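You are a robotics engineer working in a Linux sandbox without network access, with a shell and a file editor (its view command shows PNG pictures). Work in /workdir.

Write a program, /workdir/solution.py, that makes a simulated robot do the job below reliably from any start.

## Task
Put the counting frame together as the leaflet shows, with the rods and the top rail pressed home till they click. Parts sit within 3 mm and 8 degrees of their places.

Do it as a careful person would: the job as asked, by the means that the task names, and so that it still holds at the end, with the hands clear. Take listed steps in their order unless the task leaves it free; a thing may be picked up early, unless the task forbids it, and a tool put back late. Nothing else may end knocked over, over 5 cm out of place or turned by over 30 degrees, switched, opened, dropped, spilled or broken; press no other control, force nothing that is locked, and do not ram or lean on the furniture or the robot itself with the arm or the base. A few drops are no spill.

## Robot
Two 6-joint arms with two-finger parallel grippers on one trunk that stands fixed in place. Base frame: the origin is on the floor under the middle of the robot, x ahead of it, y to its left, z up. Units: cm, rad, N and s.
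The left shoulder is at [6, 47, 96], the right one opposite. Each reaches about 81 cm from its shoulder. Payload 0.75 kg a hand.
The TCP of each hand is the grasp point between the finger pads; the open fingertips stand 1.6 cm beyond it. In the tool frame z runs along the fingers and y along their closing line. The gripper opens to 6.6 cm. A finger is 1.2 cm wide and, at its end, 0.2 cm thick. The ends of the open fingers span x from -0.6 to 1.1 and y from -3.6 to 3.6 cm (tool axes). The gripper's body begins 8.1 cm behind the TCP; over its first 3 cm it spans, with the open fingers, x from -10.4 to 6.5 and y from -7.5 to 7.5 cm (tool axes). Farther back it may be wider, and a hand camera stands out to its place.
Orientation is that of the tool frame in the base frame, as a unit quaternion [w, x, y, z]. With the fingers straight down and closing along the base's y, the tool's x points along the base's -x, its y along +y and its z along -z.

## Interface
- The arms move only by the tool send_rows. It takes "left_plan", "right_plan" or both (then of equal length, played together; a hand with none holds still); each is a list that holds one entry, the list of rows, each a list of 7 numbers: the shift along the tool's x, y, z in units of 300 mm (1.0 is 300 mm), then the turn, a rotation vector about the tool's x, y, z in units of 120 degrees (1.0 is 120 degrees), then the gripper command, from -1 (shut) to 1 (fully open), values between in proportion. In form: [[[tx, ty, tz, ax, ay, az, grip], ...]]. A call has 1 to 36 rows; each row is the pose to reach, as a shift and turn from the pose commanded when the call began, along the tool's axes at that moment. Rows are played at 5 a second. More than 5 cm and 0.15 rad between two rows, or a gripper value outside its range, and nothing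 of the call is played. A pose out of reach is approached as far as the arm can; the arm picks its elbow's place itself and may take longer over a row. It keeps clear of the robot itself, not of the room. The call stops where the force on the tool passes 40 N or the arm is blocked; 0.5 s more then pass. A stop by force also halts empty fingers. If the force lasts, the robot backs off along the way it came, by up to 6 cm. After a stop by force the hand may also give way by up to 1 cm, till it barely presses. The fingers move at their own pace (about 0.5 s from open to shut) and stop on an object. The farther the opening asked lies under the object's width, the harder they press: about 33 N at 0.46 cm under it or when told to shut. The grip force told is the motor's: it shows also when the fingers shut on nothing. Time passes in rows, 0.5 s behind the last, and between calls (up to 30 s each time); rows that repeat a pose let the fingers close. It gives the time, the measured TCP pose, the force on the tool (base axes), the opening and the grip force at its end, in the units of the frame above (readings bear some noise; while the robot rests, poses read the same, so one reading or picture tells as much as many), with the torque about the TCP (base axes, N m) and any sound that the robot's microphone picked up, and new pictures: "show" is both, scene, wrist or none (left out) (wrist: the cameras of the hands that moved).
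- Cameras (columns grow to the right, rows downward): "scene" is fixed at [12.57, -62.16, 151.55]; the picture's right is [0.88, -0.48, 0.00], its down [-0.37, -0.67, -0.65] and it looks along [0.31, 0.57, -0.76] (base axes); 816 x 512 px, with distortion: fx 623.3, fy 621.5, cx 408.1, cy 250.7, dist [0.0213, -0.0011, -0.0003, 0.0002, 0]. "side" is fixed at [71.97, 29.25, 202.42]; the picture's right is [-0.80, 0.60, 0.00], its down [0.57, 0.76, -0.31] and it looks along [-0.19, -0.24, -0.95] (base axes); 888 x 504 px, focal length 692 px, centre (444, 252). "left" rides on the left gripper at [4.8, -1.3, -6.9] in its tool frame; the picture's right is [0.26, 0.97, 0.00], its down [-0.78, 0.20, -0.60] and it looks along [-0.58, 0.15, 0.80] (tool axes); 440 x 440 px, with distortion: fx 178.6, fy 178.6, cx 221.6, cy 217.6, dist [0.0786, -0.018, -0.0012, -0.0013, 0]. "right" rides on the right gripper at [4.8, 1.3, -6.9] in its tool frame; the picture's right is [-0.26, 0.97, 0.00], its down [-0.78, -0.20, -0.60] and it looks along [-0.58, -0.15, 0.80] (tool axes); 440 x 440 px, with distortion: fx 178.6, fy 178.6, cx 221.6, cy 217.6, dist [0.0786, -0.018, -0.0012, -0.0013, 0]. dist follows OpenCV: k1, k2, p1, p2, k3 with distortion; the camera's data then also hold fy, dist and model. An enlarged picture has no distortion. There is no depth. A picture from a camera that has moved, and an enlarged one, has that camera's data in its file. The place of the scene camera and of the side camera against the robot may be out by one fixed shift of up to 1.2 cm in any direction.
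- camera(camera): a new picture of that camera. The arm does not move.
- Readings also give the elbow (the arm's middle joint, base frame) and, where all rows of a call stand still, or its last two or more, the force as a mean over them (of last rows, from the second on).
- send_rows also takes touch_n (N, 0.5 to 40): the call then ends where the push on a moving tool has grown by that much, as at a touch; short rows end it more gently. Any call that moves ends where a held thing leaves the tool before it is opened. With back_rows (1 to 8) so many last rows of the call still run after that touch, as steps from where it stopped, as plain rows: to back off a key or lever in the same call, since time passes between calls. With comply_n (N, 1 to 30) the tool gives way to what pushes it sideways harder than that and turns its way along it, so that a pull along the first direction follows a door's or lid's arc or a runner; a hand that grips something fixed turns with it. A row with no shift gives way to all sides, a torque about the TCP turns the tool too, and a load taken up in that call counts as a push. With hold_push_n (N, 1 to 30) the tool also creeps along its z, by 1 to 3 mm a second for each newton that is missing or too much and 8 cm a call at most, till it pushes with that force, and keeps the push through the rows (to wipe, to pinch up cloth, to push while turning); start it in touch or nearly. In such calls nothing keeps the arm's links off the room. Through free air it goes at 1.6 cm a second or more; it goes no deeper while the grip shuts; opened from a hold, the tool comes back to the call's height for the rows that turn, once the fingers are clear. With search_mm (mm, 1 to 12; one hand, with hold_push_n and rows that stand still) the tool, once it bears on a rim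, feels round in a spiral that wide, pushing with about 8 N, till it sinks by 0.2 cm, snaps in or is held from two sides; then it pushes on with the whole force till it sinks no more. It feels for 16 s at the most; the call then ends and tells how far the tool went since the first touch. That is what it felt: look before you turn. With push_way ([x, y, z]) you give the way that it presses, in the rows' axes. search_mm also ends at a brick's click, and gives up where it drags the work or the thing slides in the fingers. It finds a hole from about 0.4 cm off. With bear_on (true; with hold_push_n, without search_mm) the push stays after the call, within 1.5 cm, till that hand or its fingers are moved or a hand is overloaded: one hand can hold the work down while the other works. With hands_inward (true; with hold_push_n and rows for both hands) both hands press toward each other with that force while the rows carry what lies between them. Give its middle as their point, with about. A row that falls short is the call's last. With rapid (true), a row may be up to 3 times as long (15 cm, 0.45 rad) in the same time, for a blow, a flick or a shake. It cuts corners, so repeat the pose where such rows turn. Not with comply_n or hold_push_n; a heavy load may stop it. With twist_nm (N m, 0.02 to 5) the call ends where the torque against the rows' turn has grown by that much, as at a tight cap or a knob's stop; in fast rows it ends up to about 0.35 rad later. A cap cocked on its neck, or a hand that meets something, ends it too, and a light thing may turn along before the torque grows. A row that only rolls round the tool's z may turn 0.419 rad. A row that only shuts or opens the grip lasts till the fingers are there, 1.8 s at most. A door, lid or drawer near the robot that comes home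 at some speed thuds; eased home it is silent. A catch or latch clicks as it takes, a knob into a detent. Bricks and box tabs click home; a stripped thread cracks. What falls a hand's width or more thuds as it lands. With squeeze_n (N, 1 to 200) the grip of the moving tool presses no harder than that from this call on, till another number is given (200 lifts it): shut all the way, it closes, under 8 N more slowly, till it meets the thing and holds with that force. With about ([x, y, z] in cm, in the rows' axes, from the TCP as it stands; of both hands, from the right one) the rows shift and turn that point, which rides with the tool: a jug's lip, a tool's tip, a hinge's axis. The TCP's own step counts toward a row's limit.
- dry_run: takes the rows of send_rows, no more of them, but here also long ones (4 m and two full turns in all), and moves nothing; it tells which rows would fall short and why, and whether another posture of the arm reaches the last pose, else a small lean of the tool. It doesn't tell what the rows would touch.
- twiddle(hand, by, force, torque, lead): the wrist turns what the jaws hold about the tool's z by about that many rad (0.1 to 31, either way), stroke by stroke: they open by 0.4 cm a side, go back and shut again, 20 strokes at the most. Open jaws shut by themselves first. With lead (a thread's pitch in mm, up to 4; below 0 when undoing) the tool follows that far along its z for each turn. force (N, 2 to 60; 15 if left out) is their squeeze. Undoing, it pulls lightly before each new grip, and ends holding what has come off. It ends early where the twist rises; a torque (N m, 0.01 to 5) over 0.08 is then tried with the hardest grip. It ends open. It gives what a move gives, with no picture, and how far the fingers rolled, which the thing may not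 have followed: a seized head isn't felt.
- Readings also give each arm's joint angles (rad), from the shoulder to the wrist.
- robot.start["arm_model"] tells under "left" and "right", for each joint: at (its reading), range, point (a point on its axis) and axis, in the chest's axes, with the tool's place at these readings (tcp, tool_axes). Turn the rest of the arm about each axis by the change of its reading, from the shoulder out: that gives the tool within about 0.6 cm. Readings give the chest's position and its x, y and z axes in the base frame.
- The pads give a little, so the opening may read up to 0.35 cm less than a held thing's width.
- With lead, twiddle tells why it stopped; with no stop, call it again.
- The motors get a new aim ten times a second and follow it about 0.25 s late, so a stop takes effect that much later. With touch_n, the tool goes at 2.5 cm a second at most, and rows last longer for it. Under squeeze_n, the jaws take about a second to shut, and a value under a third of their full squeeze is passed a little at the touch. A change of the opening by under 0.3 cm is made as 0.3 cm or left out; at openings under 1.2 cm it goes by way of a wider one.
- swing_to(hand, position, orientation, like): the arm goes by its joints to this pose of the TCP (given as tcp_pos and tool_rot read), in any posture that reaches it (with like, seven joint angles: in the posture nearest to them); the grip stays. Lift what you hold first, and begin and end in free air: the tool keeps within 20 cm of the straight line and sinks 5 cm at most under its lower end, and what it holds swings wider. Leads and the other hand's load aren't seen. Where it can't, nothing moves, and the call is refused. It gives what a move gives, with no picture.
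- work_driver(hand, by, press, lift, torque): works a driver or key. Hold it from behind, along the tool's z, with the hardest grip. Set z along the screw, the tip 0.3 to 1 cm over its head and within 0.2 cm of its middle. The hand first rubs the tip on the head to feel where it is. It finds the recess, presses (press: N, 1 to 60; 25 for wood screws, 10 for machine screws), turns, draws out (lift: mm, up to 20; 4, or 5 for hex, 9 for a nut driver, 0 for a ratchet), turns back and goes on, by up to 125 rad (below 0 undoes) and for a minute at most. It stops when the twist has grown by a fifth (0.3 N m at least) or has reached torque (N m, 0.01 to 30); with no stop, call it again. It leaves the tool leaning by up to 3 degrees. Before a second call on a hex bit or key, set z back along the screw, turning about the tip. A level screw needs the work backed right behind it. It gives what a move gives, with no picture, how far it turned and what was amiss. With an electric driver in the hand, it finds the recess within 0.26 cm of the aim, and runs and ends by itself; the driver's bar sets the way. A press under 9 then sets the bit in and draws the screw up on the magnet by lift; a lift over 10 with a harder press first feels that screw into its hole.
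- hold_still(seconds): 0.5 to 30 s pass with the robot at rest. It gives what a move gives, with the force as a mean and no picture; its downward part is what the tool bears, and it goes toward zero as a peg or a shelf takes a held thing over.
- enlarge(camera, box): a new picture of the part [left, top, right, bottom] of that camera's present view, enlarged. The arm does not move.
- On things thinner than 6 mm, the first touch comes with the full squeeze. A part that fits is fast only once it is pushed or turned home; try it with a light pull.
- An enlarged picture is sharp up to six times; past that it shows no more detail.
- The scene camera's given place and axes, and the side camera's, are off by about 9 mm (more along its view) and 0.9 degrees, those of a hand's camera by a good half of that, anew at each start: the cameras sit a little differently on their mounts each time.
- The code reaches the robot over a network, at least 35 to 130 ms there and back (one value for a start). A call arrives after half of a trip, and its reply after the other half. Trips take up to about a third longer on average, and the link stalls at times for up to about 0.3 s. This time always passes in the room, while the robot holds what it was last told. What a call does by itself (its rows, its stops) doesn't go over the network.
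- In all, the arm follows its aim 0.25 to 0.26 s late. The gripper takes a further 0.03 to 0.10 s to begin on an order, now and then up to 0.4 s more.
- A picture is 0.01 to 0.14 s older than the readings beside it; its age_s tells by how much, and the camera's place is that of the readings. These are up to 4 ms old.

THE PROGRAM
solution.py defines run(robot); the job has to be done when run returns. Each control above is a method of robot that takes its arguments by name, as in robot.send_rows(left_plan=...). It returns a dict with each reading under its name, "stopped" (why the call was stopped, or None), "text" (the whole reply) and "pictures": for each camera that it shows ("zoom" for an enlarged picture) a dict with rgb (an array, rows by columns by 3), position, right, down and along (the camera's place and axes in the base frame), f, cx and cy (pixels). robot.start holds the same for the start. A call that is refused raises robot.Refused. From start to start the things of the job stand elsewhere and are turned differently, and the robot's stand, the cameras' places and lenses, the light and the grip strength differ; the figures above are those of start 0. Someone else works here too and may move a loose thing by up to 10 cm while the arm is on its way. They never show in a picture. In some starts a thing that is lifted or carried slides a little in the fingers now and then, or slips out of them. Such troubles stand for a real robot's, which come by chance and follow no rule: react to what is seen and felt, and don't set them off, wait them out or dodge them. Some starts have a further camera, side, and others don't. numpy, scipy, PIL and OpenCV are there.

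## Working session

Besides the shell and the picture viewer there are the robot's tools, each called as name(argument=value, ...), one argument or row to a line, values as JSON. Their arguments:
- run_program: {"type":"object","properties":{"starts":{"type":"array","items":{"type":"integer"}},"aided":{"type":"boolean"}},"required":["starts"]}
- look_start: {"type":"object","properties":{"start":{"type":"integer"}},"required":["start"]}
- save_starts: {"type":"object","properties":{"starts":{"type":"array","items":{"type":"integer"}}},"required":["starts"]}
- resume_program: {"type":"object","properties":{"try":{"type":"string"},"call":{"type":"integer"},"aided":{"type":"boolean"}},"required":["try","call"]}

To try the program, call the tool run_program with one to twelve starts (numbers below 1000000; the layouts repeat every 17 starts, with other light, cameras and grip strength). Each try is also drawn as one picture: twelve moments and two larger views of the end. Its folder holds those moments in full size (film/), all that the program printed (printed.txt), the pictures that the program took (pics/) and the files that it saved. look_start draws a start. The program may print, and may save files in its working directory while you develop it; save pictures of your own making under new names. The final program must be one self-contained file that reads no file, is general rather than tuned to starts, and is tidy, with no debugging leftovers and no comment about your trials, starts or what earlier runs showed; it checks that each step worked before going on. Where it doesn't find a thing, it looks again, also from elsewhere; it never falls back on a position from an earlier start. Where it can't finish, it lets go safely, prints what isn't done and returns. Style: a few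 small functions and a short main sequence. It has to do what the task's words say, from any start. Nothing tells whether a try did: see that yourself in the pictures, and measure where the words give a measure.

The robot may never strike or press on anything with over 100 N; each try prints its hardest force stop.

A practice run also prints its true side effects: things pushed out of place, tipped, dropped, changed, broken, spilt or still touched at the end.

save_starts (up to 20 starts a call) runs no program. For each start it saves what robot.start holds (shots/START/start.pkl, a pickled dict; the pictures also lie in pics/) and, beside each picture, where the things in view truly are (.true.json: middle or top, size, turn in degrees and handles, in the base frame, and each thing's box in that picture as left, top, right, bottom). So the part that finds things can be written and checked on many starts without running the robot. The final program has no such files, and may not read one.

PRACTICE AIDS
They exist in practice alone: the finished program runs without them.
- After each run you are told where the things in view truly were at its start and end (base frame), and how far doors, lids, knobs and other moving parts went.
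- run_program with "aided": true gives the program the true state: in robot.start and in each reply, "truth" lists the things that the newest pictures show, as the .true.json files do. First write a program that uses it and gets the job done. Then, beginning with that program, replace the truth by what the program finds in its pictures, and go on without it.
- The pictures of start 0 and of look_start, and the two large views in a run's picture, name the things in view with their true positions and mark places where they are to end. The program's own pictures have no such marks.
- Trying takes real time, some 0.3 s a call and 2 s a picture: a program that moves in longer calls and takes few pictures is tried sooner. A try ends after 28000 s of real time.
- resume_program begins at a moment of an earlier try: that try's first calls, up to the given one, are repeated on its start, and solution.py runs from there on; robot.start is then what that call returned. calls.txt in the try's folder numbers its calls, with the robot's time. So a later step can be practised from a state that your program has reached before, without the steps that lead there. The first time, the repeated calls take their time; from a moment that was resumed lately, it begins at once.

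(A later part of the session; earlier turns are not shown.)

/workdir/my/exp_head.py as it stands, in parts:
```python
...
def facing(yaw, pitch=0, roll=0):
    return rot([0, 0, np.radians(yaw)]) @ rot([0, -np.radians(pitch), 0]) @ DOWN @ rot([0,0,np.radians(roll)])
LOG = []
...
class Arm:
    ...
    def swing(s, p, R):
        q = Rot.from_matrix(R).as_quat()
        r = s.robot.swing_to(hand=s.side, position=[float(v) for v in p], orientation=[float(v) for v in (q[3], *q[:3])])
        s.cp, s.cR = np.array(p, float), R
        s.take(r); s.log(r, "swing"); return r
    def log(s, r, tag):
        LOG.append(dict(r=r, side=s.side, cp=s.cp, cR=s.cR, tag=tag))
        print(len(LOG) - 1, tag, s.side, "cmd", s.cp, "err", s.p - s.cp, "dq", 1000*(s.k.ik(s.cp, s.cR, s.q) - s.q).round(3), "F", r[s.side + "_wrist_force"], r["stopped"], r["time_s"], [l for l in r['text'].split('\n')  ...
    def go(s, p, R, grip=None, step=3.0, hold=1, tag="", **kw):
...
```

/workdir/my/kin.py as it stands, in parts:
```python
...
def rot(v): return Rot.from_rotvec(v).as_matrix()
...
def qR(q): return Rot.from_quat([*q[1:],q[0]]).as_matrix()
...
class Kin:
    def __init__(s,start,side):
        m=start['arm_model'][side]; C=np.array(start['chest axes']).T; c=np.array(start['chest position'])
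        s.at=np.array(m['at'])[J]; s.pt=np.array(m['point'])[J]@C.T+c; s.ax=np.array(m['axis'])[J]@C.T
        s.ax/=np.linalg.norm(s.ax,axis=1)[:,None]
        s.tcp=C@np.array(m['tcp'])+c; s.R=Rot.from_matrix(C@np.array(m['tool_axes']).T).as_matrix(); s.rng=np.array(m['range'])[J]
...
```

```bash
cd /workdir/my; cat > dims0.py <<'E'
from kin import *
import json
from scipy.optimize import least_squares
def cam(n):
    p=json.load(open(f'../runs/002_start0/pics/{n:03d}_zoom.json'));return dict(R=np.c_[p['right'],p['down'],p['along']],t=np.array(p['position']),f=p['f'],c=np.array([p['cx'],p['cy']]))
A,B,C=cam(7),cam(9),cam(8)
pts={'nl':((361,174),(501,402)),'fl':((459,142),(388,476)),'fr':((605,328),(207,219)),'nr':((501,370),(320,148)),'hl':((448,208),(390,362)),'hm':((478,247),(351,309)),'hr':((509,288),(314,255)),
'pl':((439,19),(408,341)),'pr':((568,175),(251,121)),'b1':((290,199),(582,369)),'b2':((325,195),(542,381)),'b3':((377,381),(448,133)),'b4':((338,388),(486,121)),
'bh1':((309,206),(557,362)),'bh2':((319,241),(537,309)),'bh3':((331,286),(514,248)),'bh4':((344,332),(491,189)),'bh5':((356,374),(472,139)),
'r1':((193,266),(673,240)),'r2':((224,254),(639,263)),'r3':((343,436),(474,55)),'r4':((307,449),(506,34)),
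'g':((444,414),(375,94)),'y1':((190,385),(638,89)),'y2':((131,267),(741,228)),'y3':((171,180),(729,364)),'y4':((237,122),(672,477)),'y5':((587,411),(228,121)),'postr_nr':((550,246),(270,139)),'postl_nl':((413,78),(443,374))}
known={'g':(47.7,-19.9,74.87),'y1':(34.2,-10,74.87),'y2':(35.1,1.2,74.87),'y3':(41.2,7.5,74.87),'y4':(48.3,10.8,74.87),'y5':(56.1,-24.1,74.87)}
N=list(pts)
def pr(c,v,P):
    X=(P-c['t']-v[:3])@(rot(v[3:])@c['R']);return X[...,:2]/X[...,2:]*c['f']+c['c']
def res(v):
    P=v[12:].reshape(-1,3)
    return np.r_[(pr(A,v[:6],P)-[pts[n][0] for n in N]).ravel(),(pr(B,v[6:12],P)-[pts[n][1] for n in N]).ravel(),np.ravel([(P[N.index(k)]-x)*20 for k,x in known.items()]),v[:3],v[6:9],(P[N.index('pl'),2]-90.3)*20]
r=least_squares(res,np.r_[np.zeros(12),np.tile([50,0,75],len(N))],loss='soft_l1');P=r.x[12:].reshape(-1,3);Q=dict(zip(N,P))
print(r.x[:12],np.abs(r.fun).mean())
for n in N: print(n,Q[n])
d=lambda a,b:print(a,b,np.linalg.norm(Q[a]-Q[b]).round(2))
for a,b in [('nl','nr'),('nl','fl'),('hl','hr'),('pl','pr'),('b1','b2'),('b1','b4'),('bh1','bh5'),('bh2','bh4'),('r1','r2'),('r1','r4')]: d(a,b)
def onz(c,v,uv,z):
    dd=rot(v[3:])@c['R']@np.r_[(np.array(uv)-c['c'])/c['f'],1];t=c['t']+v[:3];return t+dd*(z-t[2])/dd[2]
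for z in [76,76.5,77]:
    H=[onz(C,r.x[:6],uv,z) for uv in [(265,230),(363,197),(527,418),(428,465),(335,245),(391,322),(451,406)]]; print(z,np.linalg.norm(H[0]-H[1]),np.linalg.norm(H[0]-H[3]),np.linalg.norm(H[4]-H[6]),H[3],onz(C,r.x[:6],(415,499),73))
E
python3 dims0.py
```

```text
[ 0.686 -0.234  0.102 -0.008 -0.011  0.001 -0.598 -0.252  0.133 -0.006  0.004 -0.011] 0.22617571425489372
nl [53.638  1.027 75.398]
fl [61.745  0.49  75.439]
fr [ 60.904 -19.37   75.388]
nr [ 52.671 -18.939  75.367]
hl [57.427 -5.03  75.512]
hm [57.306 -9.194 75.456]
hr [ 57.077 -13.393  75.481]
pl [57.57  -1.412 90.29 ]
pr [ 56.855 -17.043  89.983]
b1 [48.315  2.171 74.295]
b2 [50.733  1.276 74.358]
b3 [ 45.495 -15.188  74.279]
b4 [ 43.033 -14.391  74.127]
bh1 [49.233  0.891 74.279]
bh2 [48.154 -2.52  74.349]
bh3 [46.859 -6.551 74.272]
bh4 [ 45.627 -10.535  74.257]
bh5 [ 44.553 -13.971  74.217]
r1 [38.916 -0.782 74.882]
r2 [41.438 -0.862 74.874]
r3 [ 41.111 -18.247  74.845]
r4 [ 38.608 -18.099  74.942]
g [ 47.698 -19.907  74.883]
y1 [ 34.254 -10.001  74.864]
y2 [35.087  1.197 74.868]
y3 [41.192  7.51  74.879]
y4 [48.303 10.812 74.867]
y5 [ 56.082 -24.109  74.869]
postr_nr [ 55.974 -17.653  84.651]
postl_nl [56.543 -0.245 84.613]
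nl nr 19.99
nl fl 8.13
hl hr 8.37
pl pr 15.65
b1 b2 2.58
b1 b4 17.38
bh1 bh5 15.58
bh2 bh4 8.4
r1 r2 2.52
r1 r4 17.32
76 4.791455455873821 11.97760539591673 8.343164290102393 [ 53.675 -40.228  76.   ] [ 53.846 -40.28   73.   ]
76.5 4.759787855349278 11.898443223501362 8.288022799947102 [ 53.408 -40.374  76.5  ] [ 53.846 -40.28   73.   ]
77 4.7281202548247405 11.819281051085987 8.23288130979181 [ 53.141 -40.521  77.   ] [ 53.846 -40.28   73.   ]
```

```bash
cd /workdir; cat my/exp_head.py - > solution.py <<'E'
def run(robot):
    R, L = Arm(robot, "right"), Arm(robot, "left")
    L.swing([25, 40, 107], facing(0))
    c = robot.start["pictures"]["side"]; Rc = np.c_[c["right"], c["down"], c["along"]]
    def zoom(cam, box, tag):
        LOG.append(dict(r=robot.enlarge(camera=cam, box=[int(b) for b in box]), tag=tag, last=R.r))
    p = np.array([50, -8, 114.])
    R.swing([36, -14, 106], facing(40, 30))
    los = p - c["position"]; los /= np.linalg.norm(los)
    z = np.array([0.7, 0.7, 0]); z -= los * (z @ los); z /= np.linalg.norm(z)
    M = np.c_[los, np.cross(z, los), z]
    for roll, grip in [(0, 1), (90, 1), (160, 1), (160, -1), (0, -1)]:
        Rm = M @ rot([0, 0, np.radians(roll)])
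        R.go(p, Rm, grip=grip, hold=3)
        X = (p - 7 * z - c["position"]) @ Rc; uv = X[:2] / X[2] * c["f"] + [c["cx"], c["cy"]]
        zoom("side", [uv[0] - 110, uv[1] - 90, uv[0] + 110, uv[1] + 90], "grip")
    for g in [-1, -0.75, -0.2, 0.1, 1]:
        R.go([44, -20, 98], facing(20, 10), grip=g, hold=4, show="wrist", tag="fingers")
        zoom("right", [130, 130, 310, 310], "fingerzoom")
    for p, yaw, pitch in [([52, -14, 94], 35, 35), ([57, -9.2, 93.5], 35, 40), ([50, -12, 88], 10, 40), ([48, -8, 82], 60, 20), ([42, -10, 80], 80, 20), ([42, -24, 79], 20, 20),
                          ([52, -32, 93], 10, 20), ([50, -32, 86], 0, 40), ([57, -13, 95], 80, 35)]:
        R.go([*R.cp[:2], 96], R.cR)
        R.go([*p[:2], 96], facing(yaw, pitch))
        R.go(p, facing(yaw, pitch), show="wrist", tag="close")
        for box in [[0, 0, 220, 220], [220, 0, 440, 220], [110, 0, 330, 220], [110, 130, 330, 350]]:
            zoom("right", box, "closezoom")
    pickle.dump(dict(start=robot.start, log=LOG), open("log.pkl", "wb"))
E
```

```text
(no output)
```

run_program(
  starts=[0],
)

```text
start 0: the program ran to its end; ended at 76 s after 85 calls; force stops 0; side effects: none; picture: runs/006_start0/film.png
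truly, at the start (base frame, cm): counting frame stand middle [57.3, -9.2, 81.6], turned -93.0 degrees; yellow counting bead middle [44.4, 18.6, 73.9], turned -119.0 degrees; yellow counting bead middle [45.3, -37.6, 73.9], turned 52.0 degrees; yellow counting bead middle [67.2, 17.1, 73.9], turned -35.0 degrees; yellow counting bead middle [48.3, 10.8, 73.9], turned 10.0 degrees; red counting bead middle [37.8, 17.2, 73.9], turned -117.0 degrees; yellow counting bead middle [37.3, -36.8, 73.9], turned 148.0 degrees; yellow counting bead middle [50.9, 20.0, 73.9], turned 98.0 degrees; yellow counting bead middle [35.1, 1.2, 73.9], turned -91.0 degrees; green counting bead middle [47.7, -19.9, 73.9], turned -71.0 degrees; red counting bead middle [46.4, -30.2, 73.9], turned 177.0 degrees; yellow counting bead middle [34.2, -10.0, 73.9], turned 30.0 degrees; yellow counting bead middle [41.2, 7.5, 73.9], turned 64.0 degrees; yellow counting bead middle [56.1, -24.1, 73.9], turned 21.0 degrees; yellow counting bead middle [39.2, -25.3, 73.9], turned 156.0 degrees; red counting bead middle [58.4, 11.2, 73.9], turned 111.0 degrees
truly, at the end (base frame, cm): counting frame stand middle [57.3, -9.2, 81.6], turned -93.0 degrees; yellow counting bead middle [44.4, 18.6, 73.9], turned -119.0 degrees; yellow counting bead middle [45.3, -37.6, 73.9], turned 52.0 degrees; yellow counting bead middle [67.2, 17.1, 73.9], turned -35.0 degrees; yellow counting bead middle [48.3, 10.8, 73.9], turned 10.0 degrees; red counting bead middle [37.8, 17.2, 73.9], turned -117.0 degrees; yellow counting bead middle [37.3, -36.8, 73.9], turned 148.0 degrees; yellow counting bead middle [50.9, 20.0, 73.9], turned 98.0 degrees; yellow counting bead middle [35.1, 1.2, 73.9], turned -91.0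 degrees; green counting bead middle [47.7, -19.9, 73.9], turned -71.0 degrees; red counting bead middle [46.4, -30.2, 73.9], turned 177.0 degrees; yellow counting bead middle [34.2, -10.0, 73.9], turned 30.0 degrees; yellow counting bead middle [41.2, 7.5, 73.9], turned 64.0 degrees; yellow counting bead middle [56.1, -24.1, 73.9], turned 21.0 degrees; yellow counting bead middle [39.2, -25.3, 73.9], turned 156.0 degrees; red counting bead middle [58.4, 11.2, 73.9], turned 111.0 degrees
-33. -12.   9.  -0. -11.] F [-5.5, -5.5, -4.5] None 40.6 []
37  right cmd [ 50. -12.  96.] err [ 0.11  0.04 -2.59] dq [  2. -50.   5.  -2.   3.   4.] F [12.7, 12.4, -1.9] None 42.2 []
38 close right cmd [ 50. -12.  88.] err [ 0.07 -0.13 -0.28] dq [ 2. -7.  3.  3. -3. -3.] F [1.4, 2.0, 4.5] None 43.5 []
43  right cmd [ 50. -12.  96.] err [-0.23 -0.28 -3.18] dq [  2. -50. -14.   1.   3.  -3.] F [-0.5, -1.2, -7.3] None 45.1 []
44  right cmd [48. -8. 96.] err [-0.28 -0.17 -0.71] dq [ -3.   0. -20.   6.   7.  -2.] F [-15.1, -12.1, -3.6] None 47.5 []
45 close right cmd [48. -8. 82.] err [-0.1  -0.07 -0.08] dq [-0. -0.  1.  2. -6. -1.] F [2.4, 1.9, 6.1] None 49.2 []
50  right cmd [48. -8. 96.] err [-0.24 -0.08 -3.35] dq [ -1. -52. -11.  -3.   5.   3.] F [-1.2, -1.2, -7.2] None 51.1 []
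51  right cmd [ 42. -10.  96.] err [ 0.09 -0.21 -2.44] dq [  2. -46.   0.   5.  -1.  -4.] F [14.4, 12.4, -0.5] None 52.5 []
52 close right cmd [ 42. -10.  80.] err [-0.11 -0.17 -0.18] dq [-0. -1. -5.  4.  0. -6.] F [2.3, 1.0, 5.8] None 54.5 []
57  right cmd [ 42. -10.  96.] err [-0.42 -0.32 -2.91] dq [ -1. -41. -26.  -2.  11.   2.] F [-0.3, 0.4, -7.6] None 56.6 []
58  right cmd [ 42. -24.  96.] err [-0.15  0.01 -1.6 ] dq [ -3. -35.  -3.  -2.  -2.   1.] F [11.7, 8.7, -0.3] None 59.2 []
59 close right cmd [ 42. -24.  79.] err [ 0.04 -0.18 -0.09] dq [ 4. -3.  2. -3. -5.  3.] F [2.4, 1.0, 6.3] None 61.1 []
64  right cmd [ 42. -24.  96.] err [-0.44 -0.23 -2.08] dq [ -3. -35. -20.   5.   5.  -9.] F [1.6, 0.5, -8.1] None 63.3 []
65  right cmd [ 52. -32.  96.] err [-0.33 -0.02 -0.76] dq [ -2.  -3. -19.   3.  11.   1.] F [-12.8, -3.3, -3.0] None 65.1 []
66 close right cmd [ 52. -32.  93.] err [-0.16  0.07 -0.23] dq [-2. -2. -4. -2. -2.  3.] F [1.5, 1.0, 5.6] None 66.0 []
71  right cmd [ 52. -32.  96.] err [-0.41 -0.05 -2.32] dq [ -2. -36. -16.   0.   6.  -4.] F [-2.5, 0.0, -8.1] None 67.2 []
72  right cmd [ 50. -32.  96.] err [-0.08 -0.18 -1.9 ] dq [  2. -39.  -1.  -2.  -4.  -5.] F [12.8, 5.3, -0.8] None 68.5 []
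73 close right cmd [ 50. -32.  86.] err [-0.01 -0.07 -0.08] dq [-1. -3.  3. -6. -7. -1.] F [1.3, 1.1, 4.3] None 70.1 []
78  right cmd [ 50. -32.  96.] err [-0.47 -0.16 -2.18] dq [ -1. -36. -15.   0.   0.  -5.] F [0.3, -0.3, -9.6] None 71.9 []
79  right cmd [ 57. -13.  96.] err [-0.13 -0.3  -0.91] dq [  1.  -1. -22.   6.  10.  -4.] F [-20.6, -9.5, -3.4] None 74.8 []
80 close right cmd [ 57. -13.  95.] err [-0.05 -0.19 -0.4 ] dq [ 1. -4. -2.  5. -4. -1.] F [3.9, 1.1, 5.3] None 75.8 []
```

```bash
cd /workdir/my; cat > gripv.py <<'E'
from kin import *
import cv2
D=pickle.load(open('../runs/006_start0/log.pkl','rb'))
out=[]
for l in D['log']:
    if l['tag']!='grip': continue
    p=l['r']['pictures']['zoom'];r=l['last'];t=np.array(r['right_tcp_pos']);R=qR(r['right_tool_rot'])
    Rc=rot([-0.006,0.004,-0.011])@np.c_[p['right'],p['down'],p['along']];c=p['position']+[-0.598,-0.252,0.133]
    los=(t-c)/np.linalg.norm(t-c);u=np.cross(R[:,2],los);u/=np.linalg.norm(u)
    print('horizontal axis in tool frame',R.T@u)
    S=25
    a,b=np.meshgrid(np.arange(-12*S,12*S)/S,np.arange(-20*S,4*S)/S)
    P=t+a[...,None]*u+b[...,None]*R[:,2];X=(P-c)@Rc
    im=cv2.remap(p['rgb'],(X[...,0]/X[...,2]*p['f']+p['cx']-.5).astype('f4'),(X[...,1]/X[...,2]*p['f']+p['cy']-.5).astype('f4'),cv2.INTER_CUBIC)
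    im=(255*(im/255.)**0.55).astype('u1')
    for k in range(0,24,2):
        im[:,k*S]=im[:,k*S]*0.6+[0,100,0];im[k*S]=im[k*S]*0.6+[0,100,0]
        cv2.putText(im,str(k-12),(k*S,12),0,0.4,(255,0,0));cv2.putText(im,str(k-20),(0,k*S),0,0.4,(255,0,0))
    out.append(im)
cv2.imwrite('m.png',np.hstack([out[0],out[1],out[3]])[...,::-1])
E
python3 gripv.py
```

```text
horizontal axis in tool frame [-0.  1. -0.]
horizontal axis in tool frame [ 1.    -0.002 -0.   ]
horizontal axis in tool frame [ 0.345 -0.938 -0.   ]
horizontal axis in tool frame [ 0.343 -0.939  0.   ]
horizontal axis in tool frame [0.001 1.    0.   ]
```

View /workdir/my/m.png

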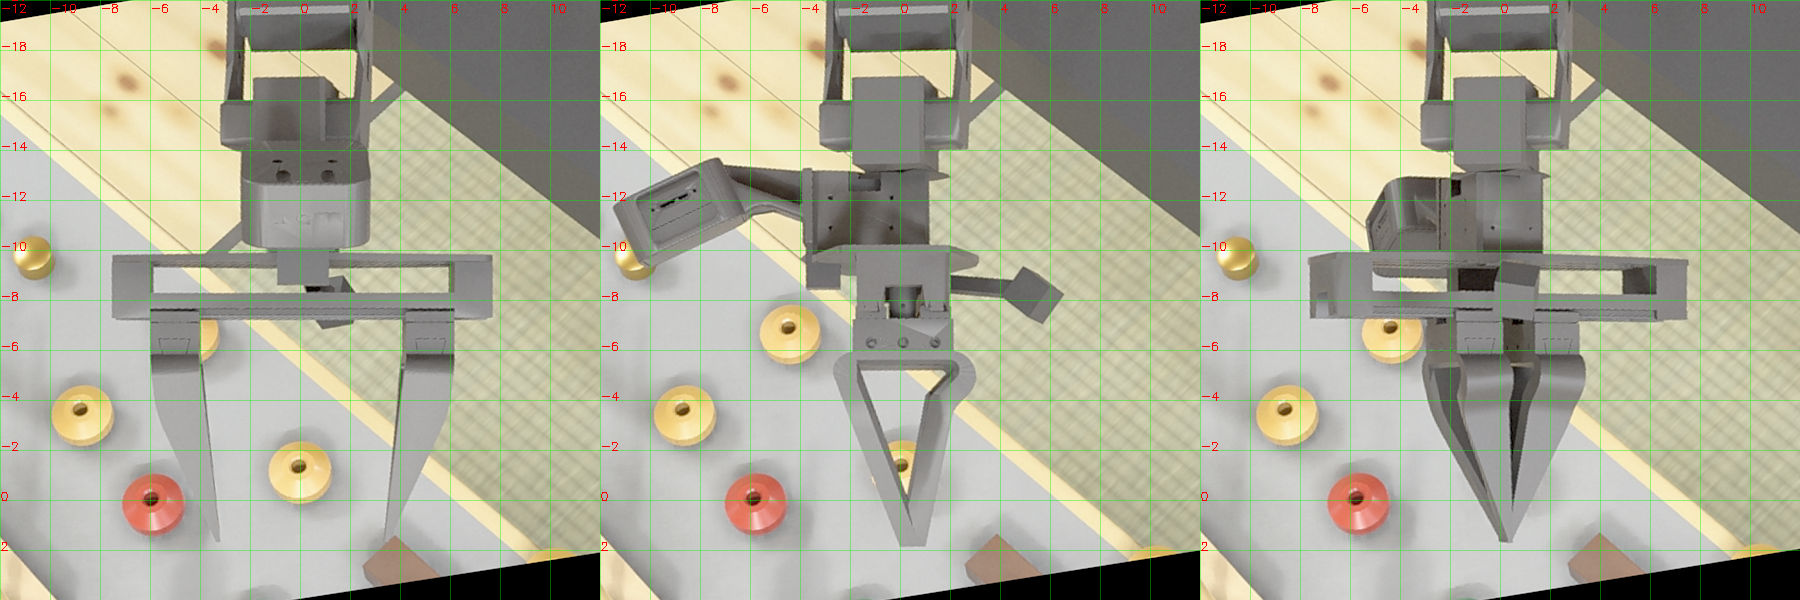

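```bash
cd /workdir/my; python3 -c "
import pickle,numpy as np,cv2
D=pickle.load(open('../runs/006_start0/log.pkl','rb'))
L=D['log']
a=[l['r']['pictures']['right']['rgb'] for l in L if l['tag']=='close']
b=[l['r']['pictures']['zoom']['rgb'] for l in L if l['tag']=='fingerzoom']
ims=a+[b[1],b[3],b[4]]
cv2.imwrite('m.png',np.vstack([np.hstack(ims[i:i+4]) for i in (0,4,8)])[...,::-1])
for i,l in enumerate(L):
    if l['tag'] in('close','fingers'): print(i,l['tag'],l['r']['right_grip_width'])
"
```

```text
12 fingers 0.0
14 fingers 0.79
16 fingers 2.59
18 fingers 3.6
20 fingers 6.61
24 close 6.61
31 close 6.61
38 close 6.61
45 close 6.61
52 close 6.61
59 close 6.61
66 close 6.61
73 close 6.61
80 close 6.61
```

View /workdir/my/m.png

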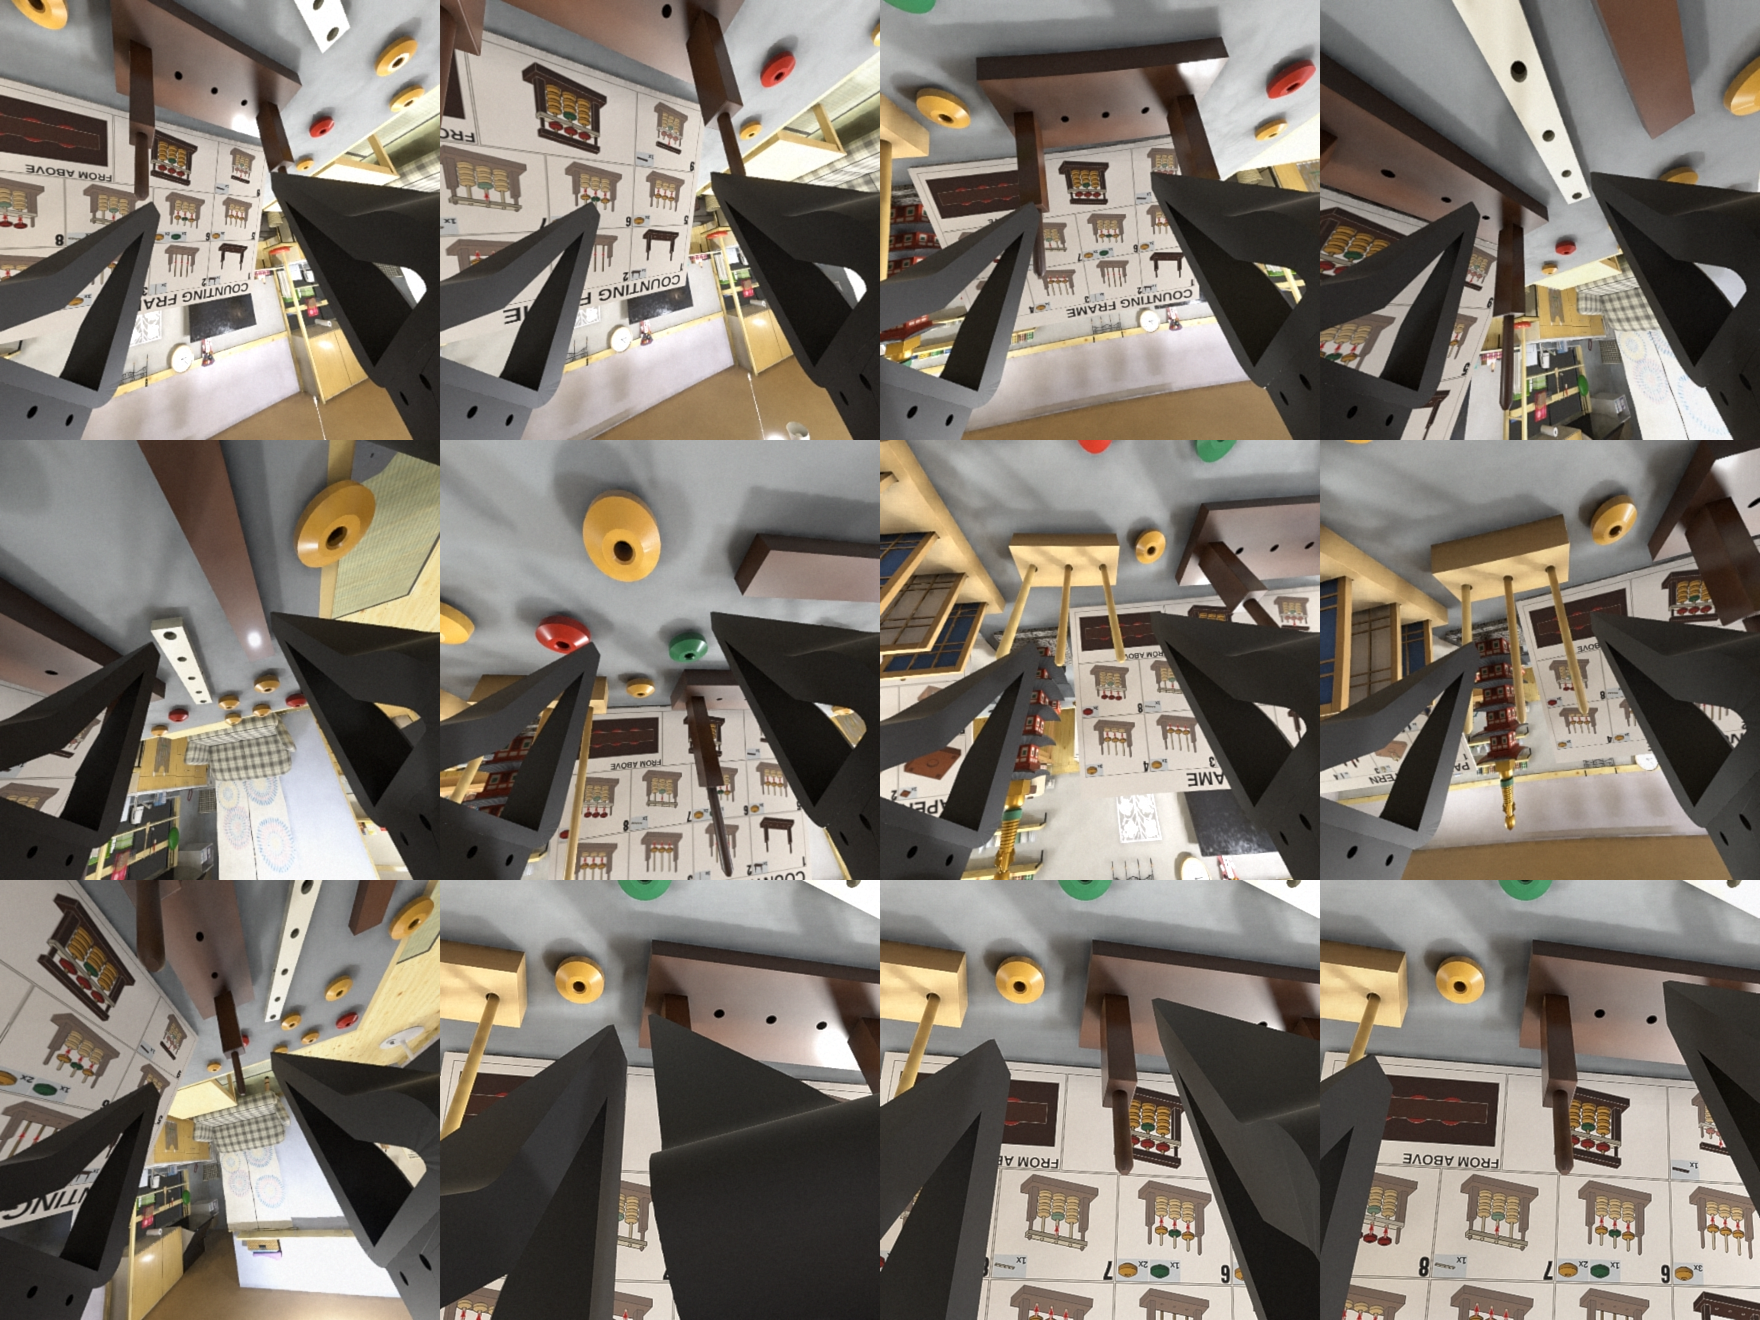

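```bash
cd /workdir/my; cat > ortho.py <<'E'
from kin import *
import json,cv2
from scipy.optimize import least_squares
def proj(p,P,R,t):
    X=(P-t)@R; x=X[...,:2]/X[...,2:]; r2=(x**2).sum(-1,keepdims=True); k=p.get('dist',np.zeros(5))
    return x*(1+k[0]*r2+k[1]*r2**2)*[p['f'],p.get('fy',p['f'])]+[p['cx'],p['cy']]
def pose(s,c):
    d=pickle.load(open(f'../shots/{s}/start.pkl','rb'));p=d['pictures'][c]
    T=json.load(open(f'../shots/{s}/pics/000_{c}.true.json'))['things']
    B=[t for t in T if 'box' in t and 'bead' in t['name']]
    P=np.array([t['centre'] for t in B]); uv=np.array([[(t['box'][0]+t['box'][2])/2,(t['box'][1]+t['box'][3])/2] for t in B])
    R0=np.c_[p['right'],p['down'],p['along']]; t0=p['position']
    r=least_squares(lambda x:np.r_[(proj(p,P,rot(x[3:])@R0,t0+x[:3])-uv).ravel(),x[:3]*.5],np.zeros(6),loss='soft_l1')
    st=[t for t in T if 'stand' in t['name']][0]
    return p,rot(r.x[3:])@R0,t0+r.x[:3],st
if __name__=='__main__':
  out=[];S=5
  for s in range(17):
    p,R,t,st=pose(s,'side' if s not in(14,) else 'scene')
    y,x=np.meshgrid(st['centre'][1]+40-np.arange(100*S)/S,st['centre'][0]+35-np.arange(65*S)/S)
    uv=proj(p,np.dstack([x,y,x*0+73]),R,t).astype('f4')-.5
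    im=cv2.remap(p['rgb'],uv[...,0],uv[...,1],cv2.INTER_CUBIC)
    im[::10*S]=im[::10*S]//2;im[:,::10*S]=im[:,::10*S]//2
    cv2.putText(im,str(s),(5,20),0,.7,(255,0,0),2);out.append(im)
  out+=[out[0]*0]*3
  cv2.imwrite('m.png',np.vstack([np.hstack(out[i:i+4]) for i in range(0,20,4)])[...,::-1])
E
python3 ortho.py
```

```text
(no output)
```

View /workdir/my/m.png

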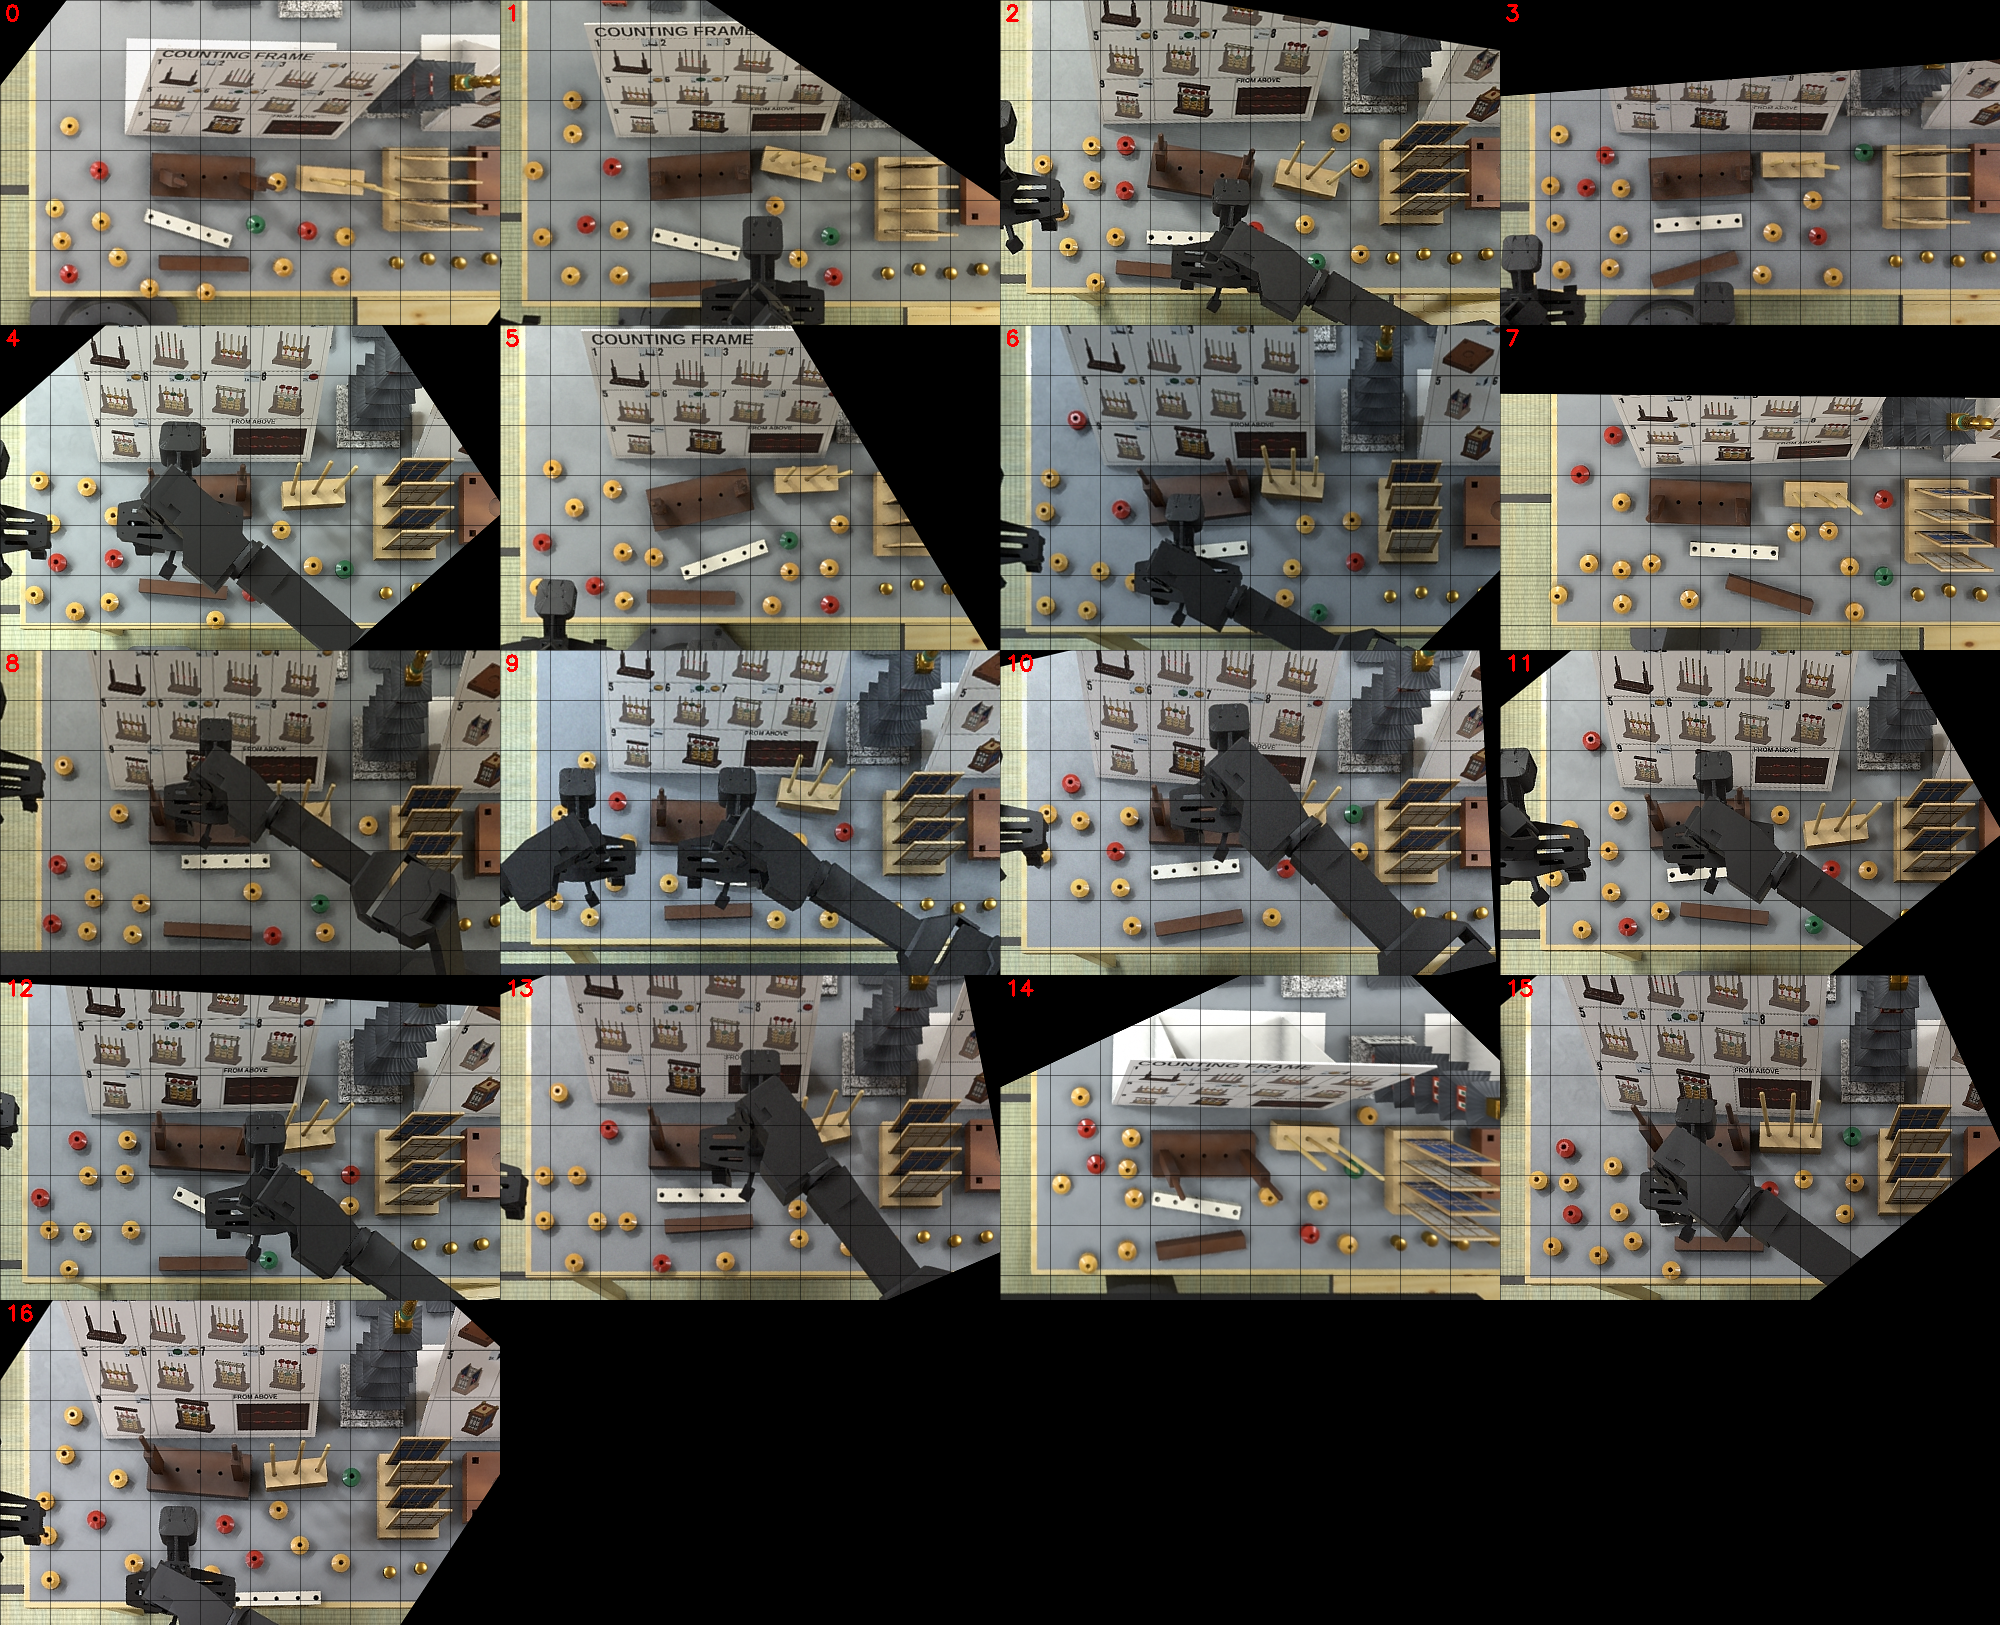

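```bash
cd /workdir
cat > my/core.py <<'E'
import cv2
import numpy as np
from scipy.optimize import least_squares
from scipy.spatial import ConvexHull
from scipy.spatial.transform import Rotation

UP = np.array([0.0, 0.0, 1.0])


def pose(place=(0, 0, 0), turn=(0, 0, 0)):
    """4x4 pose from a place and a rotation vector or matrix."""
    out = np.eye(4)
    out[:3, :3] = Rotation.from_rotvec(turn).as_matrix() if np.ndim(turn) == 1 else turn
    out[:3, 3] = place
    return out


def inverse(frame):
    return pose(-frame[:3, 3] @ frame[:3, :3], frame[:3, :3].T)


def apply(frame, points):
    return np.asarray(points, float) @ frame[:3, :3].T + frame[:3, 3]


def twist(frame):
    """Shift and rotation vector of a pose."""
    return np.r_[frame[:3, 3], Rotation.from_matrix(frame[:3, :3]).as_rotvec()]


def unit(v):
    return v / (np.linalg.norm(v, axis=-1, keepdims=True) + 1e-12)


class Solid:
    """A convex body: its face planes, and points along its edges with the two faces that meet there."""

    def __init__(self, corners, spacing=0.4):
        self.corners = np.array(corners, float)
        hull = ConvexHull(self.corners)
        self.planes = np.unique(hull.equations.round(5), axis=0)
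        self.middle = (self.corners.min(0) + self.corners.max(0)) / 2
        self.radius = np.linalg.norm(self.corners - self.middle, axis=1).max()
        rows = []
        for i, neighbours in enumerate(hull.neighbors):
            for k, j in enumerate(neighbours):
                one, other = hull.equations[[i, j], :3]
                if j > i and one @ other < 0.9999:
                    a, b = self.corners[np.delete(hull.simplices[i], k)]
                    n = max(1, round(np.linalg.norm(b - a) / spacing))
                    rows += [[a + (b - a) * (s + 0.5) / n, unit(b - a), one, other] for s in range(n)]
        self.edges = np.array(rows)

    def distance(self, points):
        return (points @ self.planes[:, :3].T + self.planes[:, 3]).max(-1)

    def hides(self, eye, points, margin):
        """Which of the points the body, grown by the margin, hides from the eye."""
        height = self.planes[:, :3] @ eye + self.planes[:, 3] - margin
        rate = (points - eye) @ self.planes[:, :3].T
        cut = -height / np.where(abs(rate) < 1e-9, 1e-9, rate)
        enter = np.where(rate <= -1e-9, cut, 0).max(1)
        leave = np.where(rate > -1e-9, cut, 1).min(1)
        return np.maximum(enter, 0) < np.minimum(leave, 1)


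def box(x, y, z, spacing=0.4):
    return Solid([[a, b, c] for a in x for b in y for c in z], spacing)


def lathe(profile, x=0.0, sides=24):
    """A body of revolution about an upright axis, from (radius, height) pairs."""
    angles = np.arange(sides) * 2 * np.pi / sides
    return Solid([[x + r * np.cos(a), r * np.sin(a), z] for r, z in profile for a in angles])


def rim(x, z, radius, facing=1):
    """Edge points round a hole in a level face."""
    angles = np.arange(14) * 2 * np.pi / 14
    out = np.c_[np.cos(angles), np.sin(angles), 0 * angles]
    return np.stack([[x, 0, z] + radius * out, np.cross(UP, out), -out, facing * UP + 0 * out], 1)


class Thing:
    def __init__(self, name, colour, solids, holes=(), frame=None):
        self.name, self.colour, self.solids = name, colour, list(solids)
        self.holes = np.concatenate(holes) if len(holes) else np.zeros((0, 4, 3))
        self.pose = np.eye(4) if frame is None else frame

    def outline(self, eye):
        """Edge points that face the eye, in the thing's axes: place, tangent, way out, and whether it is a border."""
        edges = np.concatenate([s.edges for s in self.solids])
        front = np.einsum("nij,nj->ni", edges[:, 2:], eye - edges[:, 0]) > 0
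        border = front[:, 0] != front[:, 1]
        crease = front.all(1) & ((edges[:, 2] * edges[:, 3]).sum(1) < 0.5)
        edges, border = edges[border | crease], border[border | crease]
        holes = self.holes[(self.holes[:, 3] * unit(eye - self.holes[:, 0])).sum(1) > 0.25]
        return (np.r_[edges[:, 0], holes[:, 0]], np.r_[edges[:, 1], holes[:, 1]],
                np.r_[unit(edges[:, 2] + edges[:, 3]), holes[:, 2]], np.r_[border, np.ones(len(holes), bool)])

    def hides(self, eye, points, margin):
        back = inverse(self.pose)
        eye, points = apply(back, eye), apply(back, points)
        hidden = np.zeros(len(points), bool)
        for solid in self.solids:
            near = np.linalg.norm(np.cross(unit(points - eye), solid.middle - eye), axis=1) < solid.radius + 0.5
            if near.any():
                hidden[near] |= solid.hides(eye, points[near], margin)
        return hidden


class View:
    """A picture with the pose of its camera."""

    def __init__(self, picture, frame, fingers=None):
        self.rgb = cv2.GaussianBlur(picture["rgb"].astype(np.float32), (0, 0), 0.7)
        self.focal = np.array([picture["f"], picture.get("fy", picture["f"])])
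        self.centre = np.array([picture["cx"], picture["cy"]]) - 0.5
        self.dist = np.array(picture.get("dist", np.zeros(5)))
        self.pose, self.fingers = frame, fingers

    def pixels(self, points):
        local = apply(inverse(self.pose), points)
        flat = np.clip(local[..., :2] / np.maximum(local[..., 2:], 1e-3), -1.5, 1.5)
        x, y = flat[..., 0], flat[..., 1]
        r2 = x * x + y * y
        k1, k2, p1, p2, k3 = self.dist
        grow = 1 + r2 * (k1 + r2 * (k2 + r2 * k3))
        bent = np.stack([x * grow + 2 * p1 * x * y + p2 * (r2 + 2 * x * x),
                         y * grow + 2 * p2 * x * y + p1 * (r2 + 2 * y * y)], -1)
        return bent * self.focal + self.centre

    def inside(self, pixels, margin=2):
        return ((pixels > margin) & (pixels < np.array(self.rgb.shape[1::-1]) - 1 - margin)).all(-1)

    def sample(self, pixels, image=None):
        return cv2.remap(self.rgb if image is None else image, pixels.astype(np.float32), None, cv2.INTER_LINEAR,
                         borderMode=cv2.BORDER_REPLICATE)
E
cat > my/col.py <<'E'
from kin import *
from ortho import *
import collections
St=collections.defaultdict(list)
for s in range(17):
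  for c in ['left','right']:
    try: p,R,t,st=pose(s,c)
    except Exception as e: continue
    T=json.load(open(f'../shots/{s}/pics/000_{c}.true.json'))['things']
    im=p['rgb'].astype('f4')
    def get(P):
        uv=proj(p,P,R,t)-.5;ok=((uv>0)&(uv<439)).all(1);v=cv2.remap(im,uv[None].astype('f4'),None,1)[0][ok];return v[v.max(1)>55]
    a=np.arange(12)/12*6.283;ring=np.c_[np.cos(a),np.sin(a),0*a]
    B=[b for b in T if 'bead' in b['name'] and 'box' in b]
    tab=np.median(np.concatenate([get(b['centre']+ring*3.2-[0,0,.9]) for b in B]),0)
    row=[tab.round()]
    for n in ['yellow','red','green']:
        v=[get(b['centre']+ring*1.3+[0,0,.65]) for b in B if n in b['name']]
        if v and len(np.concatenate(v)): row.append((np.median(np.concatenate(v),0)/tab).round(2))
    print(s,c,*row)
E
cd my; python3 col.py
```

```text
0 left [149. 150. 146.] [1.33 1.04 0.61] [1.03 0.46 0.4 ]
0 right [165. 164. 160.] [1.38 1.08 0.61] [1.07 0.42 0.36] [0.46 0.76 0.57]
1 left [131. 136. 132.] [1.44 1.09 0.58] [1.1  0.39 0.32]
1 right [121. 127. 122.] [1.46 1.09 0.52] [1.1  0.37 0.26] [0.4  0.7  0.49]
2 left [142. 150. 146.] [1.42 1.07 0.58] [0.79 0.39 0.34]
2 right [138. 147. 150.] [1.42 1.09 0.53] [1.03 0.34 0.27] [0.41 0.71 0.52]
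3 left [131. 136. 137.] [1.4  1.08 0.54] [1.05 0.39 0.32]
3 right [167. 174. 177.] [1.28 0.98 0.5 ] [0.75 0.32 0.28]
4 left [143. 150. 147.] [1.37 1.05 0.52] [1.14 0.36 0.28]
4 right [156. 161. 160.] [1.38 1.1  0.54] [1.15 0.43 0.33] [0.35 0.62 0.44]
5 left [132. 136. 131.] [1.38 1.06 0.55] [1.08 0.37 0.28]
5 right [124. 127. 120.] [1.37 1.04 0.55] [1.06 0.36 0.3 ] [0.38 0.61 0.46]
6 left [123. 132. 136.] [1.41 1.06 0.52] [1.05 0.43 0.37]
6 right [113. 123. 128.] [1.43 1.08 0.57] [0.76 0.3  0.22] [0.39 0.68 0.5 ]
7 left [111. 129. 138.] [1.4  1.06 0.55] [1.12 0.52 0.48]
7 right [130. 136. 135.] [1.44 1.1  0.55] [1.01 0.4  0.38] [0.42 0.7  0.51]
8 left [116. 123. 120.] [1.4  1.05 0.52] [1.16 0.38 0.3 ]
8 right [123. 128. 122.] [1.46 1.07 0.5 ] [1.15 0.33 0.22] [0.36 0.65 0.44]
9 left [167. 182. 193.] [1.37 1.06 0.57] [1.07 0.44 0.38]
9 right [151. 166. 176.] [1.42 1.08 0.55] [1.27 0.46 0.38] [0.39 0.64 0.49]
10 left [164. 172. 176.] [1.4  1.08 0.55] [1.03 0.37 0.31]
10 right [172. 174. 176.] [1.39 1.05 0.5 ] [1.08 0.36 0.27] [0.4  0.59 0.45]
11 left [120. 127. 129.] [1.36 1.04 0.54] [1.07 0.44 0.4 ]
11 right [105. 112. 114.] [1.42 1.06 0.5 ] [1.12 0.35 0.26] [0.36 0.71 0.47]
12 left [116. 124. 127.] [1.46 1.08 0.48] [1.11 0.38 0.32]
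12 right [146. 156. 159.] [1.39 1.03 0.52] [0.88 0.34 0.29] [0.38 0.72 0.51]
13 left [124. 130. 132.] [1.38 1.06 0.56] [1.04 0.4  0.35]
13 right [146. 149. 149.] [1.47 1.1  0.52] [1.09 0.38 0.27] [0.43 0.79 0.56]
14 left [138. 145. 145.] [1.39 1.05 0.55] [1.06 0.43 0.36]
14 right [133. 140. 142.] [1.45 1.07 0.51] [1.21 0.38 0.29] [0.36 0.59 0.43]
15 left [132. 136. 135.] [1.44 1.06 0.5 ] [1.16 0.42 0.34]
15 right [153. 164. 160.] [1.3  0.99 0.5 ] [0.88 0.31 0.25]
16 left [139. 144. 148.] [1.39 1.08 0.56] [0.96 0.38 0.28]
16 right [143. 144. 148.] [1.34 1.06 0.55] [1.16 0.4  0.3 ]
```

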